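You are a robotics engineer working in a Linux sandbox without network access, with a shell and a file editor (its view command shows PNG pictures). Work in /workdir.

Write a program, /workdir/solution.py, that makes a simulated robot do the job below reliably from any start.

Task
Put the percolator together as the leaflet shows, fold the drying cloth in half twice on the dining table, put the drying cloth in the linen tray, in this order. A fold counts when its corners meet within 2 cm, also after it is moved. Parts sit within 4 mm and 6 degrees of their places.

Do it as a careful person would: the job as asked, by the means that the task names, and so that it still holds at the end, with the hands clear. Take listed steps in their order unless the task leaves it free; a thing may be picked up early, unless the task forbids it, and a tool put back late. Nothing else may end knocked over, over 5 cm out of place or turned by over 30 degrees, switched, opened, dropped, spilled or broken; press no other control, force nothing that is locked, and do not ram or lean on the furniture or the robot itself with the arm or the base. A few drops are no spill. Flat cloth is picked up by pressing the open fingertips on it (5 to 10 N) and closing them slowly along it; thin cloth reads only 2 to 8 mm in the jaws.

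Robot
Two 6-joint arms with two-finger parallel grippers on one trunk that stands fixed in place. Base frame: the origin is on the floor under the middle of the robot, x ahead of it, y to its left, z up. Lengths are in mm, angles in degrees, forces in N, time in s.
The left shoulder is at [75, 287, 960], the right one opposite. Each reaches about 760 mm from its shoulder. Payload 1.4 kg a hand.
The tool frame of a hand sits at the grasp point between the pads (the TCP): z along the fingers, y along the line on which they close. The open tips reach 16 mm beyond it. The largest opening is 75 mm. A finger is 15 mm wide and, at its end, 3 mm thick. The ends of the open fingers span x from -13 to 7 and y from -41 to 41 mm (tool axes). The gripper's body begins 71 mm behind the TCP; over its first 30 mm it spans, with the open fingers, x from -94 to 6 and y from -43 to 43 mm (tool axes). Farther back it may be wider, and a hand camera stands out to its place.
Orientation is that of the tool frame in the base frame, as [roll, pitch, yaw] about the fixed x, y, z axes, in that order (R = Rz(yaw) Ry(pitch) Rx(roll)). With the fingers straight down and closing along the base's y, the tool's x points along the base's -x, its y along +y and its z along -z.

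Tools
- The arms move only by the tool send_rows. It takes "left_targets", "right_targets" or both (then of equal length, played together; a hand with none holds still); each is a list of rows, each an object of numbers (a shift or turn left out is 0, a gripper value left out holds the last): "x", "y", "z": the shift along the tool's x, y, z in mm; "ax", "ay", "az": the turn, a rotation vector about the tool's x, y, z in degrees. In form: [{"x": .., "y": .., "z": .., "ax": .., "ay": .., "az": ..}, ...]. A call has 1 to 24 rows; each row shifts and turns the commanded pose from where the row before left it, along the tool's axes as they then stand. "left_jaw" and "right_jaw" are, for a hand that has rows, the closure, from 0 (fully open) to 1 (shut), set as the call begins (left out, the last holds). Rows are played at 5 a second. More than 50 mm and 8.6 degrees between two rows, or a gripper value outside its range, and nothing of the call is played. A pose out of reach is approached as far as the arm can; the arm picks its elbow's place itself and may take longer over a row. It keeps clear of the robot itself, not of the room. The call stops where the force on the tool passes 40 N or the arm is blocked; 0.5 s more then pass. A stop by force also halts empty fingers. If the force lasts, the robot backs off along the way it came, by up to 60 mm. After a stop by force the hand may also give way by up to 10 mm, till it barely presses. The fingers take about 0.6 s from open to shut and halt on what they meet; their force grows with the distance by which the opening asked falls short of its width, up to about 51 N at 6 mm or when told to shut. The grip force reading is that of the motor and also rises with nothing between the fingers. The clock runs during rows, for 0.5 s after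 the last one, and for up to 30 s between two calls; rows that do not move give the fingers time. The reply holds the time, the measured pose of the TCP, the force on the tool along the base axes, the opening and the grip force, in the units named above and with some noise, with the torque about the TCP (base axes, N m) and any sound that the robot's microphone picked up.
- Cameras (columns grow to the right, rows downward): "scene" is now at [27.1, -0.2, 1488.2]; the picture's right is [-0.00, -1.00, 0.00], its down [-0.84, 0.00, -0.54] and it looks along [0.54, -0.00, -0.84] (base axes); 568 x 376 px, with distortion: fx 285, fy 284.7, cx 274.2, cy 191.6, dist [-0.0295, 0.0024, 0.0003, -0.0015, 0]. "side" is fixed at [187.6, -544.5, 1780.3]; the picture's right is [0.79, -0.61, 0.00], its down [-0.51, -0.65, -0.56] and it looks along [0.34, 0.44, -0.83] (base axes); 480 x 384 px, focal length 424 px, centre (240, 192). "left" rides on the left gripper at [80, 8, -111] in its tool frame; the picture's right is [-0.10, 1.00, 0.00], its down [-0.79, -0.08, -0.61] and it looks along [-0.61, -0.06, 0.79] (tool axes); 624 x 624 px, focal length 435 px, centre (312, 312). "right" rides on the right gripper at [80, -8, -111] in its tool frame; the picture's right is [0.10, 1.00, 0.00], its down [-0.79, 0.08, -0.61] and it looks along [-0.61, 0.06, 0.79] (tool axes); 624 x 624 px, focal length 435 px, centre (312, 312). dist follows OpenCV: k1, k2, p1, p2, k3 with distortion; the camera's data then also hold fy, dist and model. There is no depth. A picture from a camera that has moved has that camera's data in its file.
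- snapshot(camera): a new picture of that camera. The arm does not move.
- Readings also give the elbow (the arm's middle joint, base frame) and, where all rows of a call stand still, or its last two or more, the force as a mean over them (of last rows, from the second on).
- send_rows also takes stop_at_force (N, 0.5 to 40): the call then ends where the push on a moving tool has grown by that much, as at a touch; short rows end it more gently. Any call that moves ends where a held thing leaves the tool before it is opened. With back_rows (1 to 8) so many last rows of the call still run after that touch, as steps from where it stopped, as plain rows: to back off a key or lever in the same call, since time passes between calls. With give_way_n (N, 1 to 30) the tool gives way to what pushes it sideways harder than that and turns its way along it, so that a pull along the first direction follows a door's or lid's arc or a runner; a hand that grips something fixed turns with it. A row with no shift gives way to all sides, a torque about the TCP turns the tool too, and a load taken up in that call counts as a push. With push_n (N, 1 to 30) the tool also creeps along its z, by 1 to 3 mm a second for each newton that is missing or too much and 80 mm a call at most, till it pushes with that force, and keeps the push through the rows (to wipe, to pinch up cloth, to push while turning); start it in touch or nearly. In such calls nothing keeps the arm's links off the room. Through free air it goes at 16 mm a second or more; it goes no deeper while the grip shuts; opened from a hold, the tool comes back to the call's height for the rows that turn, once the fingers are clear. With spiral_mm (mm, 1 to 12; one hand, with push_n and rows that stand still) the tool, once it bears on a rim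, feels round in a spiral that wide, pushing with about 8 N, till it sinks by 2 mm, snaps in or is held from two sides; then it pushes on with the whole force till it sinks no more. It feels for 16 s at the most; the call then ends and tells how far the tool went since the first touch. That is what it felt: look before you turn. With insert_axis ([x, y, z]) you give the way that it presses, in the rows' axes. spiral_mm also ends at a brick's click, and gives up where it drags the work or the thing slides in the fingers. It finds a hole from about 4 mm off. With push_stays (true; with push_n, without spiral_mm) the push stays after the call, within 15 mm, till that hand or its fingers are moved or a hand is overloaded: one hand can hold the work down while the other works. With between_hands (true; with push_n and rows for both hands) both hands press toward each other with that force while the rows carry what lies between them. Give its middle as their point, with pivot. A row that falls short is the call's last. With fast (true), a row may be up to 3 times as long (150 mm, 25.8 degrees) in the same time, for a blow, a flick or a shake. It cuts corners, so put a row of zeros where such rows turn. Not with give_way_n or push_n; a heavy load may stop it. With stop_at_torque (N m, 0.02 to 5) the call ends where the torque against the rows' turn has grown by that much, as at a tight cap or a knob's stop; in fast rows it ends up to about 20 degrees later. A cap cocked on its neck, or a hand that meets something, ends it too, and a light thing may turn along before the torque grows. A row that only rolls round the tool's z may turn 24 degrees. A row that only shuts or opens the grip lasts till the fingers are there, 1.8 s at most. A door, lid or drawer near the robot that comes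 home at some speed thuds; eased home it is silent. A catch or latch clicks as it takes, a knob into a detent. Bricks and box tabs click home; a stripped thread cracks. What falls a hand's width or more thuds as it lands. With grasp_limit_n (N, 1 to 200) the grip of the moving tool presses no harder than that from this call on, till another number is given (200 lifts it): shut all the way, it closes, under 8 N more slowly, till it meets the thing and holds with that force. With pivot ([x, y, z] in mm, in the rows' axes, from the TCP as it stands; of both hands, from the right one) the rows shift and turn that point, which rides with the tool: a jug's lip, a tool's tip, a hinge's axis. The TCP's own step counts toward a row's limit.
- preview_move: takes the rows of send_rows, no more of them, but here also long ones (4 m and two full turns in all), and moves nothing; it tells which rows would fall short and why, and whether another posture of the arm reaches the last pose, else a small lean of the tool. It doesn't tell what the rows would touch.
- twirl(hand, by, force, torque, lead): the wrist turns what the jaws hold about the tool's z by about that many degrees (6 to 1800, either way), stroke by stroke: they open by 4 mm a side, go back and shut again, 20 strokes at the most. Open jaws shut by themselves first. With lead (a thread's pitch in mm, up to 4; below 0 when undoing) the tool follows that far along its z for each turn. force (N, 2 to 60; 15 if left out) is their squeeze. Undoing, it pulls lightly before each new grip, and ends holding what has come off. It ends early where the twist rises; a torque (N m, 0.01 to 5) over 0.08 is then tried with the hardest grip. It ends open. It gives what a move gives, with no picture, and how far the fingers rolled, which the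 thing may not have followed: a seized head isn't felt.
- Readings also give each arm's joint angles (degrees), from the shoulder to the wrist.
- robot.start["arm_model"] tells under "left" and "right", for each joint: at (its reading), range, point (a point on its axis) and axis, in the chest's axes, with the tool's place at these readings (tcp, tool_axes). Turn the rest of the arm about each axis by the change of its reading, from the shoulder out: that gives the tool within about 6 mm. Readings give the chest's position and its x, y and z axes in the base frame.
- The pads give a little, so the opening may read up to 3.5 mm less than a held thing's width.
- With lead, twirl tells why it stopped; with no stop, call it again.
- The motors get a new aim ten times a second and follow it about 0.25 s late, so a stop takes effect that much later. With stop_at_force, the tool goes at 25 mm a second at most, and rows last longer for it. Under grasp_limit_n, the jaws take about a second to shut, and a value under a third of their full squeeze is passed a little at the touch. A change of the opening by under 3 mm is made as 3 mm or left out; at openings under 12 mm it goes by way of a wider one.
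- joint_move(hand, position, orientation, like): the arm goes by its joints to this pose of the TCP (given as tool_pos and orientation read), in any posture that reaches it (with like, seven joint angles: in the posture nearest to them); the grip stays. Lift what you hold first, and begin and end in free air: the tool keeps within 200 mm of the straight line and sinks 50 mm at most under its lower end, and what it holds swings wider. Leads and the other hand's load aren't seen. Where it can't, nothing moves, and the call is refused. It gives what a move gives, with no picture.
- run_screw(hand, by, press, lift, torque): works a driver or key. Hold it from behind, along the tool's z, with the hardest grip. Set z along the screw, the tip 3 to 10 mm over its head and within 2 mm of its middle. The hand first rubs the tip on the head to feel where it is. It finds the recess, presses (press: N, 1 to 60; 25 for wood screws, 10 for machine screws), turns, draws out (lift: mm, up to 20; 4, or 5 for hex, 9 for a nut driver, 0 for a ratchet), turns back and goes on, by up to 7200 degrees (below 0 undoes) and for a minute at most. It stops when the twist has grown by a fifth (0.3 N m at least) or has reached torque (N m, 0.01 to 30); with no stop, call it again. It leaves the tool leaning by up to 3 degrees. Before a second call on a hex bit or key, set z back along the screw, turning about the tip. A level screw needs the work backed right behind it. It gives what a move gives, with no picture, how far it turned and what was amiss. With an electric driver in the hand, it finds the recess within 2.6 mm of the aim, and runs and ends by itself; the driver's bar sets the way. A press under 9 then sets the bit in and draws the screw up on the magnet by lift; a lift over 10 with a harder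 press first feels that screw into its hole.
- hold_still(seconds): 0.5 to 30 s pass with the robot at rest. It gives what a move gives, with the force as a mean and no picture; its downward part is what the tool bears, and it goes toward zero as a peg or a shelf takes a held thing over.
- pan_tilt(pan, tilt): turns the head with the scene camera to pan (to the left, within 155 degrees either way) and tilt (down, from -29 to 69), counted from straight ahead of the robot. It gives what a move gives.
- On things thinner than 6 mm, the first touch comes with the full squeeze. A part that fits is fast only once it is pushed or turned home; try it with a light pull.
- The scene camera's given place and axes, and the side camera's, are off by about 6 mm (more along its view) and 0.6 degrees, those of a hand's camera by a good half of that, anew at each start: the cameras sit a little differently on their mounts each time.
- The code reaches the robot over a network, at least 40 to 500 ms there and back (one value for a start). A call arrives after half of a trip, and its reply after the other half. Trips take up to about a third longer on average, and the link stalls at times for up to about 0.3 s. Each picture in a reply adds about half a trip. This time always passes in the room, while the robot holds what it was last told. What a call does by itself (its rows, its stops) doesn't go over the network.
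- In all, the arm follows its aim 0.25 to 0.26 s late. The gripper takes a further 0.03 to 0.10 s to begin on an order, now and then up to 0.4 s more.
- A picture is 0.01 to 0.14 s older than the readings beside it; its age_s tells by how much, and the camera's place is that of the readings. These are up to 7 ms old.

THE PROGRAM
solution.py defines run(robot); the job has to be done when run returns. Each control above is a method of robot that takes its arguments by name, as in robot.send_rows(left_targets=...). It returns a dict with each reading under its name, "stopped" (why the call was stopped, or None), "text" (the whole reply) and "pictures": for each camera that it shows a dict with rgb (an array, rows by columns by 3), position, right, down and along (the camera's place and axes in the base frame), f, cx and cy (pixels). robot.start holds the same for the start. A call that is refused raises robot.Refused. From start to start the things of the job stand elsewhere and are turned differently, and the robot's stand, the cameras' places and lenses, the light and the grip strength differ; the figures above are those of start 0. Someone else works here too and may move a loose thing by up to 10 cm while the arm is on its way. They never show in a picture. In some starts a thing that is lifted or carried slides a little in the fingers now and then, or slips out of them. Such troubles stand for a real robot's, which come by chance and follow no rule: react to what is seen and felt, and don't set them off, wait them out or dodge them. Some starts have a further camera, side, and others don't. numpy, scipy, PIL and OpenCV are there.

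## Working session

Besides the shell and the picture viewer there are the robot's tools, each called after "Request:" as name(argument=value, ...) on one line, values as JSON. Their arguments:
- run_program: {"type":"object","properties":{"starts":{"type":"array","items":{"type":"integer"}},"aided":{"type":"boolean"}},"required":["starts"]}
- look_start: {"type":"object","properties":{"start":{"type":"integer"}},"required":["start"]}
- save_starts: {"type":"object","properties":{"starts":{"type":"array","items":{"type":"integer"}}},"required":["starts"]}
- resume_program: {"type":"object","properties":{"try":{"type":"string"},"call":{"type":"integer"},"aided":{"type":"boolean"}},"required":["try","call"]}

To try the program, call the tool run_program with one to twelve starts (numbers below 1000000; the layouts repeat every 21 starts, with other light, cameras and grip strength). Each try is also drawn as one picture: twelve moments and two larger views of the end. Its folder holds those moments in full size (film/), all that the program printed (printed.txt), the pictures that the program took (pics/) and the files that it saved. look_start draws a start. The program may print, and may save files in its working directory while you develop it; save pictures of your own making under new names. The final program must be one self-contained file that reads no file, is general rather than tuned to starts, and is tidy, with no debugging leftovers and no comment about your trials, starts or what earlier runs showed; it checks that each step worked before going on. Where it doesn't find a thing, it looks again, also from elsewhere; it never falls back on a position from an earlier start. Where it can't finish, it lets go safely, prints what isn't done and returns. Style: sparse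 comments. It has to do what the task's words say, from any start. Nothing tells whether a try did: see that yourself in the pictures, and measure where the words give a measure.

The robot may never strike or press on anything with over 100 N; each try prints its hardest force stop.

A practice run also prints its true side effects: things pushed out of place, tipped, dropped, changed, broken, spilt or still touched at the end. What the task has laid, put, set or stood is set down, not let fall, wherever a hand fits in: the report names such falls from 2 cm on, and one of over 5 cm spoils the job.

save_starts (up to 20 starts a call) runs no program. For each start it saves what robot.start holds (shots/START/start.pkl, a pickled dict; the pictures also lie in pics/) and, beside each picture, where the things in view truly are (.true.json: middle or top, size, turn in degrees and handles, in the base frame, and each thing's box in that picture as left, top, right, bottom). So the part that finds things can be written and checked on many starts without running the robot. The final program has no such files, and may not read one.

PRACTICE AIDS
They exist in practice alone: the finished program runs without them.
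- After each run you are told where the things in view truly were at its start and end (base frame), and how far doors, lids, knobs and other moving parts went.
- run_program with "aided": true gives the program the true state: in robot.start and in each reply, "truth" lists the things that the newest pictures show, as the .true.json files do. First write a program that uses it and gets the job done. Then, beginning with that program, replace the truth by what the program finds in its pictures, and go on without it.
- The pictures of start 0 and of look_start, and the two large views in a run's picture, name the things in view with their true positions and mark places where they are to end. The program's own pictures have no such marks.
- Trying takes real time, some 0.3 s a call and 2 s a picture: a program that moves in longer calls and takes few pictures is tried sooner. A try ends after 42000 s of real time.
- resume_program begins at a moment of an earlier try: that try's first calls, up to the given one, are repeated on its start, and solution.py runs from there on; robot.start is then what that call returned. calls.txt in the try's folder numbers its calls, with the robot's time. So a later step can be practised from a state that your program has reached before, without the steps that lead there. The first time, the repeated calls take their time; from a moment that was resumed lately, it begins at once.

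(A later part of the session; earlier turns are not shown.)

View /workdir/pics/m.png

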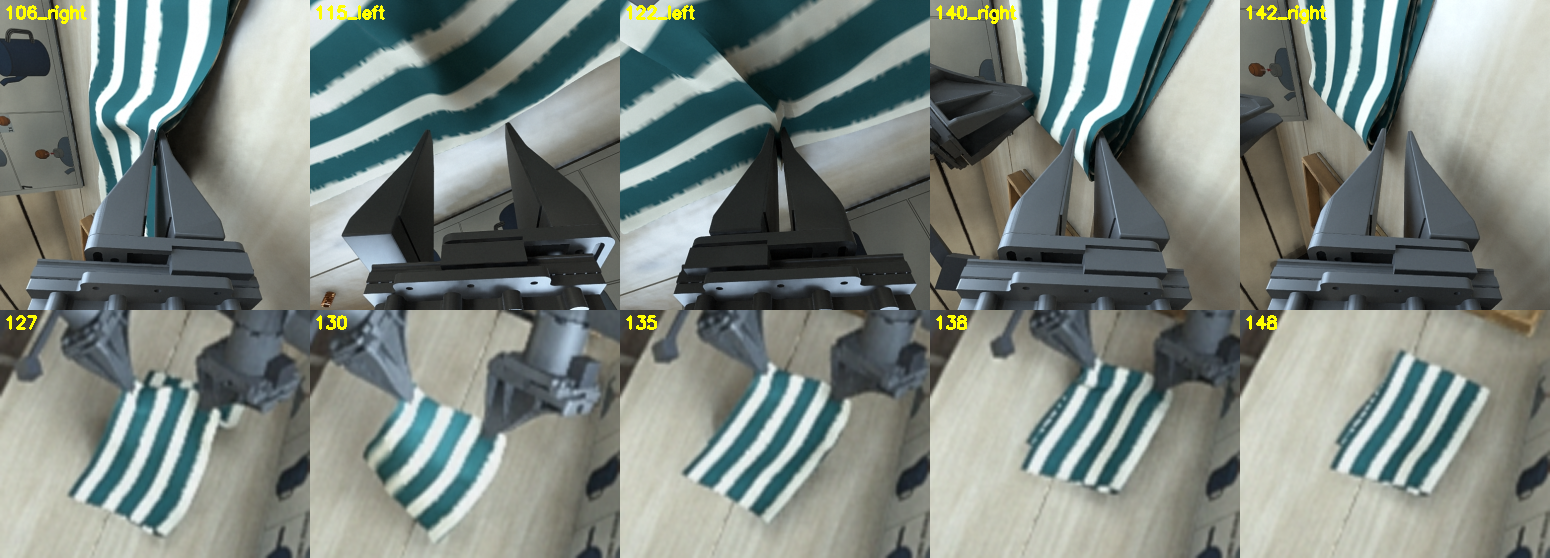

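```bash
cd /workdir && wc -l dev/src/*.py dev/*.py && cat dev/src/a_core.py
```

```text
   207 dev/src/a_core.py
    13 dev/src/a_debug.py
   317 dev/src/b_vision.py
   123 dev/src/c_room.py
   102 dev/src/d_drive.py
   120 dev/src/f_assemble.py
    31 dev/base0.py
     5 dev/build.py
    10 dev/cv.py
     9 dev/e1.py
    12 dev/e2.py
    22 dev/e3.py
    19 dev/e4.py
    21 dev/e5.py
    19 dev/f1.py
    24 dev/f2.py
    45 dev/f3.py
    48 dev/f4.py
    53 dev/f5.py
    14 dev/f6.py
    51 dev/f7.py
    27 dev/f8.py
    16 dev/g1.py
    16 dev/g2.py
     3 dev/hc.py
    40 dev/kin.py
    19 dev/lib.py
    15 dev/mont.py
    14 dev/ortho.py
    17 dev/t1.py
    23 dev/t2.py
    12 dev/t3.py
    18 dev/t4.py
   127 dev/vis0.py
    12 dev/x1.py
    18 dev/x2.py
    31 dev/x3.py
    19 dev/x4.py
    13 dev/x_aid.py
   130 dev/x_cl.py
  1835 total
"""Put the percolator together, fold the drying cloth twice and lay it in the linen tray."""
import itertools

import cv2
import numpy as np
from scipy.ndimage import distance_transform_edt
from scipy.spatial.transform import Rotation

TABLE = 750.0
EYE = np.eye(3)
UP = EYE[2]
DEG = np.pi / 180


class Trouble(Exception):
    """A step has failed."""


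def rot(vector):
    return Rotation.from_rotvec(np.reshape(vector, (-1, 3))).as_matrix().reshape(np.shape(vector) + (3,))


def rotvec(matrix):
    return Rotation.from_matrix(np.reshape(matrix, (-1, 3, 3))).as_rotvec().reshape(np.shape(matrix)[:-1])


def norm(v):
    return np.linalg.norm(v, axis=-1)


def unit(v):
    return v / (norm(v)[..., None] + 1e-12)


def skew(v):
    return np.cross(EYE, v)


def heading(v):
    return np.arctan2(v[..., 1], v[..., 0]) / DEG


def level(yaw):
    return np.array([np.cos(yaw * DEG), np.sin(yaw * DEG), 0.0])


def facing(yaw, pitch, spin=0.0):
    """Tool axes with the fingers leaning out from straight down by pitch, toward yaw."""
    turns = [rot(np.multiply.outer(angle, axis) * DEG) for angle, axis in ((yaw, UP), (180.0 - pitch, EYE[1]), (spin, UP))]
    return turns[0] @ turns[1] @ turns[2]


def twists(point, axes):
    """Twists (v, w) of shifts along, and of turns about, three axes through a point."""
    return np.block([[axes, skew(point) @ axes], [np.zeros((3, 3)), axes]])


class Belief:
    """One Gaussian over all that is uncertain: arm errors, camera errors and the places of things."""

    def __init__(self):
        self.mean, self.cov, self.index = np.zeros(0), np.zeros((0, 0)), {}

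    def __getitem__(self, name):
        return self.mean[self.index[name]]

    def reset(self, name, mean, spread):
        if name not in self.index:
            self.index[name] = slice(len(self.mean), len(self.mean) + len(spread))
            self.mean, self.cov = np.pad(self.mean, (0, len(spread))), np.pad(self.cov, (0, len(spread)))
        i = self.index[name]
        self.mean[i] = mean
        self.cov[i, :] = self.cov[:, i] = 0
        self.loosen(name, spread)

    def loosen(self, name, spread):
        i = self.index[name]
        self.cov[i, i] += np.diag(np.square(spread))

    def place(self, name, block):
        """Widen the derivatives by one block to derivatives by the whole state."""
        whole = np.zeros((len(block), len(self.mean)))
        whole[:, self.index[name]] = block
        return whole

    def save(self):
        return self.mean.copy(), self.cov.copy()

    def restore(self, saved):
        self.mean, self.cov = saved[0].copy(), saved[1].copy()

    def update(self, prior, rows, misses):
        """One Gauss-Newton step from the prior; rows and misses are in standard deviations."""
        mean, cov = prior
        basis, rows = np.linalg.qr(rows)
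        misses = basis.T @ misses + rows @ (self.mean - mean)
        gain = np.linalg.solve(rows @ cov @ rows.T + np.eye(len(rows)), rows @ cov).T
        keep = np.eye(len(mean)) - gain @ rows
        self.mean, self.cov = mean + gain @ misses, keep @ cov @ keep.T + gain @ gain.T


class Arm:
    """Kinematics of one arm, and where its tool truly is."""

    JOINTS = [0, 1, 3, 4, 5, 6]
    MASSES = np.triu(np.tile([1.2, 1.0, 0.4, 0.4, 0.7], (5, 1)))
    ERRORS = np.r_[np.array([0.4, 0.15, 0.5, 1.4, 1.2, 1.7]) * DEG,      # zero points
                   np.array([0.06, 0.05, 0.3, 0.5, 0.3]) * DEG,          # sag per N m
                   np.full(5, 0.2 * DEG),                                # backlash
                   4.5, 4.5, 4.0, 0.6 * DEG, 0.7 * DEG,                  # place of the base
                   0.6, 0.6, 0.6]                                        # link lengths
    PLAY = np.r_[np.array([0.09, 0.015, 0.025, 0.04, 0.07, 0.04]) * DEG, 0.2, 0.2, 0.2]

    def __init__(self, side, start, belief):
        self.side, self.belief = side, belief
        self.mirror = 1 if side == "right" else -1
        model, chest = start["arm_model"][side], np.array(start["chest position"])
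        self.zero = np.array(model["at"])[self.JOINTS] * DEG
        self.limits = (np.array(model["range"])[self.JOINTS] + [[3, -3], [3, -3], [12, -3], [3, -3], [4, -4], [4, -4]]).T * DEG
        self.points = np.array(model["point"])[self.JOINTS] + chest
        self.axes = unit(np.array(model["axis"])[self.JOINTS])
        self.skews = [skew(axis) for axis in self.axes]
        self.tcp = np.array(model["tcp"]) + chest
        self.tcp_axes = rot(rotvec(np.array(model["tool_axes"]).T))
        self.base = self.points[0]
        self.read(start)
        p, R = picture_pose(start["pictures"][side])
        self.mount = (p - self.p) @ self.R, self.R.T @ R
        self.aim, self.load = (self.p, self.R), None
        belief.reset(side, 0, self.ERRORS)
        belief.reset(side + " play", 0, self.PLAY)
        belief.reset(side + " mount", 0, [4, 3.5, 4.5] + [0.35 * DEG] * 3)

    def read(self, reply):
        self.p = np.array(reply[self.side + "_tool_pos"])
        self.R = Rotation.from_euler("xyz", reply[self.side + "_orientation"], degrees=True).as_matrix()
        self.q = np.array(reply[self.side + "_joint angles"])[self.JOINTS] * DEG
        self.width = reply[self.side + "_gripper_width"]
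        self.force = np.array(reply[self.side + "_ft_force"])
        self.basis = self.error_basis(*self.chain(self.q))

    def chain(self, q):
        """Tool place, tool axes, joint axes and joint points for a batch of joint angles."""
        R, shift, axes, points = np.broadcast_to(EYE, q.shape[:-1] + (3, 3)), 0, [], []
        for i, K in enumerate(self.skews):
            axes.append(R @ self.axes[i])
            points.append(R @ self.points[i] + shift)
            angle = (q[..., i] - self.zero[i])[..., None, None]
            R = R @ (EYE + np.sin(angle) * K + (1 - np.cos(angle)) * (K @ K))
            shift = points[-1] - R @ self.points[i]
        return R @ self.tcp + shift, R @ self.tcp_axes, np.stack(axes, -2), np.stack(points, -2)

    def error_basis(self, p, R, axes, points):
        """Twists of the tool per unit of each arm error, and per unit of play."""
        joints = np.concatenate([np.cross(points, axes), axes], -1)
        centres = np.concatenate([(points[..., 1:3, :] + points[..., 2:4, :]) / 2, points[..., 4:, :],
                                  (p + R @ [-40, 0, -90])[..., None, :]], -2)
        levers = self.MASSES @ centres - self.MASSES.sum(1)[:, None] * points[..., 1:, :]
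        torque = -0.00981 * np.cross(axes[..., 1:, :], levers)[..., 2:]
        links = unit(np.diff(points[..., 1:5, :], axis=-2)) @ np.eye(3, 6)
        base = np.broadcast_to(twists(self.base, EYE).T, joints.shape)
        loaded = joints[..., 1:, :]
        return (np.concatenate([joints, loaded * torque, loaded * np.tanh(torque / 0.05), base[..., :5, :], links], -2),
                np.concatenate([joints, base[..., :3, :]], -2))

    def corrected(self, p, R, basis):
        twist = self.belief[self.side] @ basis[0] + self.belief[self.side + " play"] @ basis[1]
        return p + twist[..., :3] + np.cross(twist[..., 3:], p), rot(twist[..., 3:]) @ R

    def pose(self):
        return self.corrected(self.p, self.R, self.basis)

    def twist(self):
        return self.belief.place(self.side, self.basis[0].T) + self.belief.place(self.side + " play", self.basis[1].T)

    def true_chain(self, q):
        chain = self.chain(q)
        return self.corrected(*chain[:2], self.error_basis(*chain)) + chain[2:]

    def solve(self, p, R, lever=200.0):
        """Joint angles for a batch of true poses, and by how much they miss; a short lever lets the tool lean."""
        p, R = np.broadcast_arrays(np.asarray(p, float)[..., None], R)
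        p = p[..., 0]
        q = np.zeros(p.shape[:-1] + (6,)) + np.array([0, 30, 90, 45, 90, 0]) * DEG
        q[..., 0] = heading(p - 150 * R[..., 2] - self.base) * DEG * self.axes[0, 2]
        for k in range(24):
            p0, R0, axes, points = self.true_chain(q) if k > 5 else self.chain(q)
            miss = np.concatenate([p - p0, lever * rotvec(R @ R0.swapaxes(-1, -2))], -1)[..., None]
            if k > 5 and np.abs(miss).max() < 0.03:
                break
            J = np.concatenate([np.cross(axes, p0[..., None, :] - points), lever * axes], -1)
            pull = (J @ miss)[..., 0]
            J = J * ~((q <= self.limits[0]) & (pull < 0) | (q >= self.limits[1]) & (pull > 0))[..., None]
            step = np.linalg.solve(J @ J.swapaxes(-1, -2) + 100 * np.eye(6), J @ miss)[..., 0]
            q = np.clip(q + step / np.maximum(1, np.abs(step).max(-1, keepdims=True) / 0.35), *self.limits)
        return q, norm(miss[..., 0])

    def reading_for(self, p, R):
        """What the readings say when the tool is truly at these poses."""
        chain = self.chain(self.solve(p, R)[0])
        true_p, true_R = self.corrected(*chain[:2], self.error_basis(*chain))
        return p + chain[0] - true_p, chain[1] @ true_R.swapaxes(-1, -2) @ R


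def picture_pose(picture):
    axes = np.array([picture["right"], picture["down"], picture["along"]], float).T
    return np.array(picture["position"], float), rot(rotvec(axes))
```

```bash
cd /workdir && cat dev/src/d_drive.py dev/src/c_room.py
```

```text
def between(start, goal, step, turn=7.5):
    """Poses along the straight way to the goal, at most a step and a turn apart."""
    swing = rotvec(goal[1] @ start[1].T)
    count = int(max(norm(goal[0] - start[0]) / step, norm(swing) / DEG / turn)) + 1
    return [(start[0] + (goal[0] - start[0]) * k / count, rot(swing * k / count) @ start[1]) for k in range(1, count + 1)]


class Driver:
    """Moves the arms in true coordinates and takes the pictures."""

    def __init__(self, robot):
        self.robot, self.belief = robot, Belief()
        self.room = Room(self.belief)
        self.room.arms = self.arms = {side: Arm(side, robot.start, self.belief) for side in ("left", "right")}
        self.left, self.right, self.parts = self.arms["left"], self.arms["right"], self.room.parts
        self.fingers = {side: Fingers(arm) for side, arm in self.arms.items()}

    def take(self, reply):
        for arm in self.arms.values():
            arm.read(reply)
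            if reply["stopped"] or norm(arm.aim[0] - arm.p) > 10 or norm(rotvec(arm.aim[1] @ arm.R.T)) > 3 * DEG:
                arm.aim = arm.p, arm.R
        self.reply = reply  #D
        LOG("   t", reply["time"], reply["stopped"] or "", *[(a.side[0], a.pose()[0].round(1), a.force, a.width) for a in self.busy], level=2)  #D
        return reply["stopped"]

    def play(self, paths, rest=1, **options):
        """Send the arms through these poses, given as the readings count; says why they stopped, if they did."""
        count, rows = max(map(len, paths.values())) + rest, {}
        self.busy = list(paths)  #D
        for arm, path in paths.items():
            path = [arm.aim] + list(path)
            path += path[-1:] * (count + 1 - len(path))
            rows[arm] = [(dict(zip(("x", "y", "z", "ax", "ay", "az"),
                                   map(float, np.r_[(b[0] - a[0]) @ a[1], rotvec(a[1].T @ b[1]) / DEG]))), b)
                         for a, b in zip(path, path[1:])]
        for k in range(0, count, 24):
            for arm in rows:
                arm.aim = rows[arm][k:k + 24][-1][1]
            targets = {arm.side + "_targets": [row for row, _ in rows[arm][k:k + 24]] for arm in rows}
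            stopped = self.take(self.robot.send_rows(**targets, **options))
            if stopped:
                return stopped
        return None

    def glide(self, arm, p, R, step=30.0, **options):
        """Straight to a true pose."""
        return self.play({arm: between(arm.aim, arm.reading_for(p, R), step)}, **options)

    def nudge(self, arm, shift, turn=np.zeros(3), step=20.0, **options):
        """Move by this much from where the tool has got to."""
        arm.aim = arm.p, arm.R
        return self.play({arm: between(arm.aim, (arm.p + shift, rot(turn) @ arm.R), step)}, **options)

    def settle(self, arm, p, R, within=1.0, tries=4):
        for _ in range(tries):
            now_p, now_R = arm.pose()
            turn = rotvec(R @ now_R.T)
            if norm(p - now_p) < within and norm(turn) < within * DEG or self.nudge(arm, p - now_p, turn):
                return

    def travel(self, arm, p, R, lever=200.0):
        """To a true pose by a clear way."""
        self.follow(arm, self.room.route(arm, arm.solve(p, R, lever)[0]))

    def follow(self, arm, qs):
        poses, path, step = list(zip(*arm.chain(qs)[:2])), [arm.aim], 32 if arm.load else 45
        for pose, after in zip(poses, poses[1:] + [None]):
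            if after is None or len(between(path[-1], after, step)) > 1:
                path += between(path[-1], pose, step + 3, 8.3)
        stopped = self.play({arm: path[1:]})
        if stopped:
            raise Trouble(f"the {arm.side} arm was stopped on its way: {stopped}")

    def jaws(self, arm, width, rest=3, **options):
        return self.play({arm: []}, rest, **{arm.side + "_jaw": float(np.clip(1 - width / 75, 0, 1))}, **options)

    def view(self, camera):
        picture = self.robot.snapshot(camera=camera)["pictures"][camera]
        return View(picture, camera, self.belief, self.arms.get(camera))

    def covers(self, view):
        return [part for part in self.parts.values() if part.known] + ([self.fingers[view.name]] if view.arm else [])

    def look(self, arm, *names):
        """Fit the named parts, or all, to a new picture of this hand."""
        view = self.view(arm.side)
        parts = [self.parts[name] for name in names or ("pot", "lid", "cup", "plate", "stem", "knob", "spring")]
        matches = track(view, [part for part in parts if part.known], self.covers(view))
        SHOW(self, view, parts, matches)  #D
        return matches

    def calibrate(self, arm, widths=(75, 48, 24)):
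        """Find how the hand's camera sits, from its own fingers."""
        for width in widths:
            if abs(arm.width - width) > 3:
                self.jaws(arm, width, rest=5)
            view = self.view(arm.side)
            match = track(view, [self.fingers[arm.side]], [])
            LOG("calibrate", arm.side, match, self.belief[arm.side + " mount"])  #D


def box_distance(points, middle, half, yaw=0.0):
    beyond = np.abs((points - middle) @ rot(UP * yaw * DEG)) - half
    return norm(np.maximum(beyond, 0)) + np.minimum(beyond.max(-1), 0)


def polyline(corners, step):
    corners = np.array(corners, float)
    return np.vstack([np.linspace(a, b, int(norm(b - a) / step) + 2) for a, b in zip(corners, corners[1:])])


SPOUT = polyline([(-52, 0, 39), (-68, 0, 62), (-72, 0, 94), (-86, 0, 108)], 9)
HANDLE = polyline([(51, 0, 100), (74, 0, 100), (82, 0, 90), (80, 0, 47), (72, 0, 36), (52, 0, 29)], 9)


def hand_balls(arm, width):
    """Balls (x, y, z, radius) that outline a hand in its tool frame."""
    balls = []
    for z, side in itertools.product((16, 9, 1, -8, -18, -30, -44, -57, -69), (-1, 1)):
        thick, far = (np.interp(z, Fingers.DEPTHS, v) for v in (Fingers.THICKNESS, Fingers.FAR_SIDE))
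        balls += [(x, side * (width / 2 + y), z, 0) for x, y in
                  ((5.4, 0), (5.4, thick), (far, 0), (far, thick), (far / 3, thick), (far / 1.5, thick))]
    balls += [(x, y, -76, 10) for x in (-86, -65, -44, -23, -2) for y in (-36, -12, 12, 36)]
    balls += [(x, y, -102, 16) for x in (-80, -44, -8) for y in (-30, 30)]
    balls += [(-44, 0, -125, 36), (-44, 0, -165, 36), (5, 0, -130, 13), (30, 0, -130, 13), (55, 0, -130, 13)]
    return np.array(balls + [(89, -9 * arm.mirror, -123, 21)])


class Room:
    """What stands about, for keeping the arms clear of it."""

    def __init__(self, belief):
        self.parts = {name: Part(name, belief) for name in SHAPES}
        self.arms = {}
        self.pot_yaw, self.leaflet, self.tray, self.wall = 0.0, None, None, 2000.0

    def standing(self):
        return [part for part in self.parts.values() if part.known and not part.holder]

    def distance(self, points, skip=()):
        """From these points to the nearest thing other than the table."""
        gaps = [box_distance(points, [0, 0, 600], [162, 470, 268]), self.wall - points[..., 0]]
        for part in self.standing():
            if part not in skip:
                p, R = part.pose()
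                gaps.append(part.shape.distance((points - p) @ R))
        if self.parts["pot"].known:
            x, y, z = np.moveaxis((points - self.parts["pot"].at()) @ rot(UP * self.pot_yaw * DEG), -1, 0)
            handle = np.hypot(np.maximum(np.abs(x - 66) - 16, 0), np.maximum(np.abs(z - 65) - 36, 0))
            spout = np.hypot(np.maximum(np.abs(x + 69) - 17, 0), np.maximum(np.abs(z - 73) - 35, 0))
            gaps += [np.hypot(handle, y) - 7, np.hypot(spout, y) - 9]
        if self.leaflet:
            foot, yaw, width = self.leaflet
            x, y, z = np.moveaxis((points - foot) @ rot(UP * yaw * DEG), -1, 0)
            board = np.maximum(np.maximum(0.52 * z - 0.85 * x, -x), z - 262)
            gaps.append(np.hypot(np.maximum(board, 0), np.maximum(np.abs(y) - width / 2, 0)) - 5)
        if self.tray and "tray" not in skip:
            middle, yaw, size = self.tray
            gaps.append(box_distance(points, middle, np.r_[size / 2, 30], yaw))
        return np.min(gaps, 0)

    def balls(self, arm, q, width=None, load=True):
        """Centres and radii of the balls that outline an arm and its load, for a batch of joint angles."""
        p, R, axes, joints = arm.true_chain(q)
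        balls = hand_balls(arm, arm.width if width is None else width)
        if load and arm.load:
            (tool_p, tool_R), (load_p, load_R) = arm.pose(), arm.load.pose()
            skin = np.array([r * level(yaw) + z * UP for r, z in arm.load.shape.section if z == 0 or r > 20
                             for yaw in range(0, 360, 45)])
            balls = np.vstack([balls, np.c_[(skin @ load_R.T + load_p - tool_p) @ tool_R, np.zeros(len(skin))]])
        links = np.concatenate([joints[..., 3:5, :], joints[..., 4:5, :] - 25 * axes[..., 4:5, :] * arm.mirror,
                                (joints[..., 2:3, :] + 2 * joints[..., 3:4, :]) / 3], -2)
        centres = np.concatenate([balls[:, :3] @ R.swapaxes(-1, -2) + p[..., None, :], links], -2)
        return centres, np.r_[balls[:, 3], 45, 38, 38, 42]

    def clearance(self, arm, q, width=None, skip=(), load=True, table=0.0):
        """Least gap between an arm and all else; the fingers' gap to the table counts as greater by `table`."""
        centres, radii = self.balls(arm, q, width, load)
        gaps = np.minimum(self.distance(centres, skip), centres[..., 2] - TABLE + table * (radii == 0)) - radii
        gaps = np.minimum(gaps, norm((centres - arm.base)[..., :2]) - radii - 32 + np.maximum(centres[..., 2] - 1050, 0))
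        other = self.arms["left" if arm.side == "right" else "right"]
        theirs, their_radii = self.balls(other, other.q)
        big, their_big = radii > 15, their_radii > 15
        apart = norm(centres[..., big, None, :] - theirs[their_big]) - radii[big, None] - their_radii[their_big]
        return np.minimum(gaps.min(-1), apart.min((-1, -2)) - 45)

    def route(self, arm, goal, margin=20.0):
        """Joint angles from here to the goal, by way of raised poses where the direct way is not clear."""
        ends, stops = np.array([arm.q, goal]), []
        for q in ends:
            p, R = arm.true_chain(q)[:2]
            inward = unit((arm.base - p) * [1, 1, 0])
            shifts = [up * UP + back * inward for up in (30, 70, 120, 180, 250) for back in (0, 50, 120)]
            stops.append([q] + list(arm.solve(p + np.array(shifts), R, lever=25)[0]))
        allowed = np.minimum(self.clearance(arm, ends) - 0.5, margin)
        tips, known = arm.true_chain(ends)[0], {}

        def leg(a, b):
            if (a, b) not in known:
                first, last = stops[a[0]][a[1]], stops[b[0]][b[1]]
                qs = np.linspace(first, last, int(np.abs(last - first).max() / 0.03) + 2)
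                away = norm(arm.true_chain(qs)[0][:, None] - tips)
                wanted = np.minimum((allowed + 0.25 * np.maximum(away - 25, 0)).min(1), margin)
                known[a, b] = (self.clearance(arm, qs) - wanted).min(), qs
            return known[a, b]

        places = [arm.true_chain(np.array(qs))[0] for qs in stops]
        ways = sorted(itertools.product(range(len(stops[0])), repeat=2), key=lambda w: norm(
            np.diff([tips[0], places[0][w[0]], places[1][w[1]], tips[1]], axis=0)).sum())
        best = -np.inf, None
        for i, j in ways:
            legs, worst = [((0, 0), (0, i)), ((1, j), (1, 0)), ((0, i), (1, j))], np.inf
            for a, b in legs:
                worst = min(worst, leg(a, b)[0]) if worst > best[0] else worst
            if worst > best[0]:
                best = worst, np.vstack([leg(*legs[k])[1] for k in (0, 2, 1)])
            if worst >= 0:
                break
        LOG("route", i, j, round(best[0], 1), allowed)  #D
        if best[0] < -0.8 * margin:
            raise Trouble(f"no clear way for the {arm.side} arm")
        return best[1]
```

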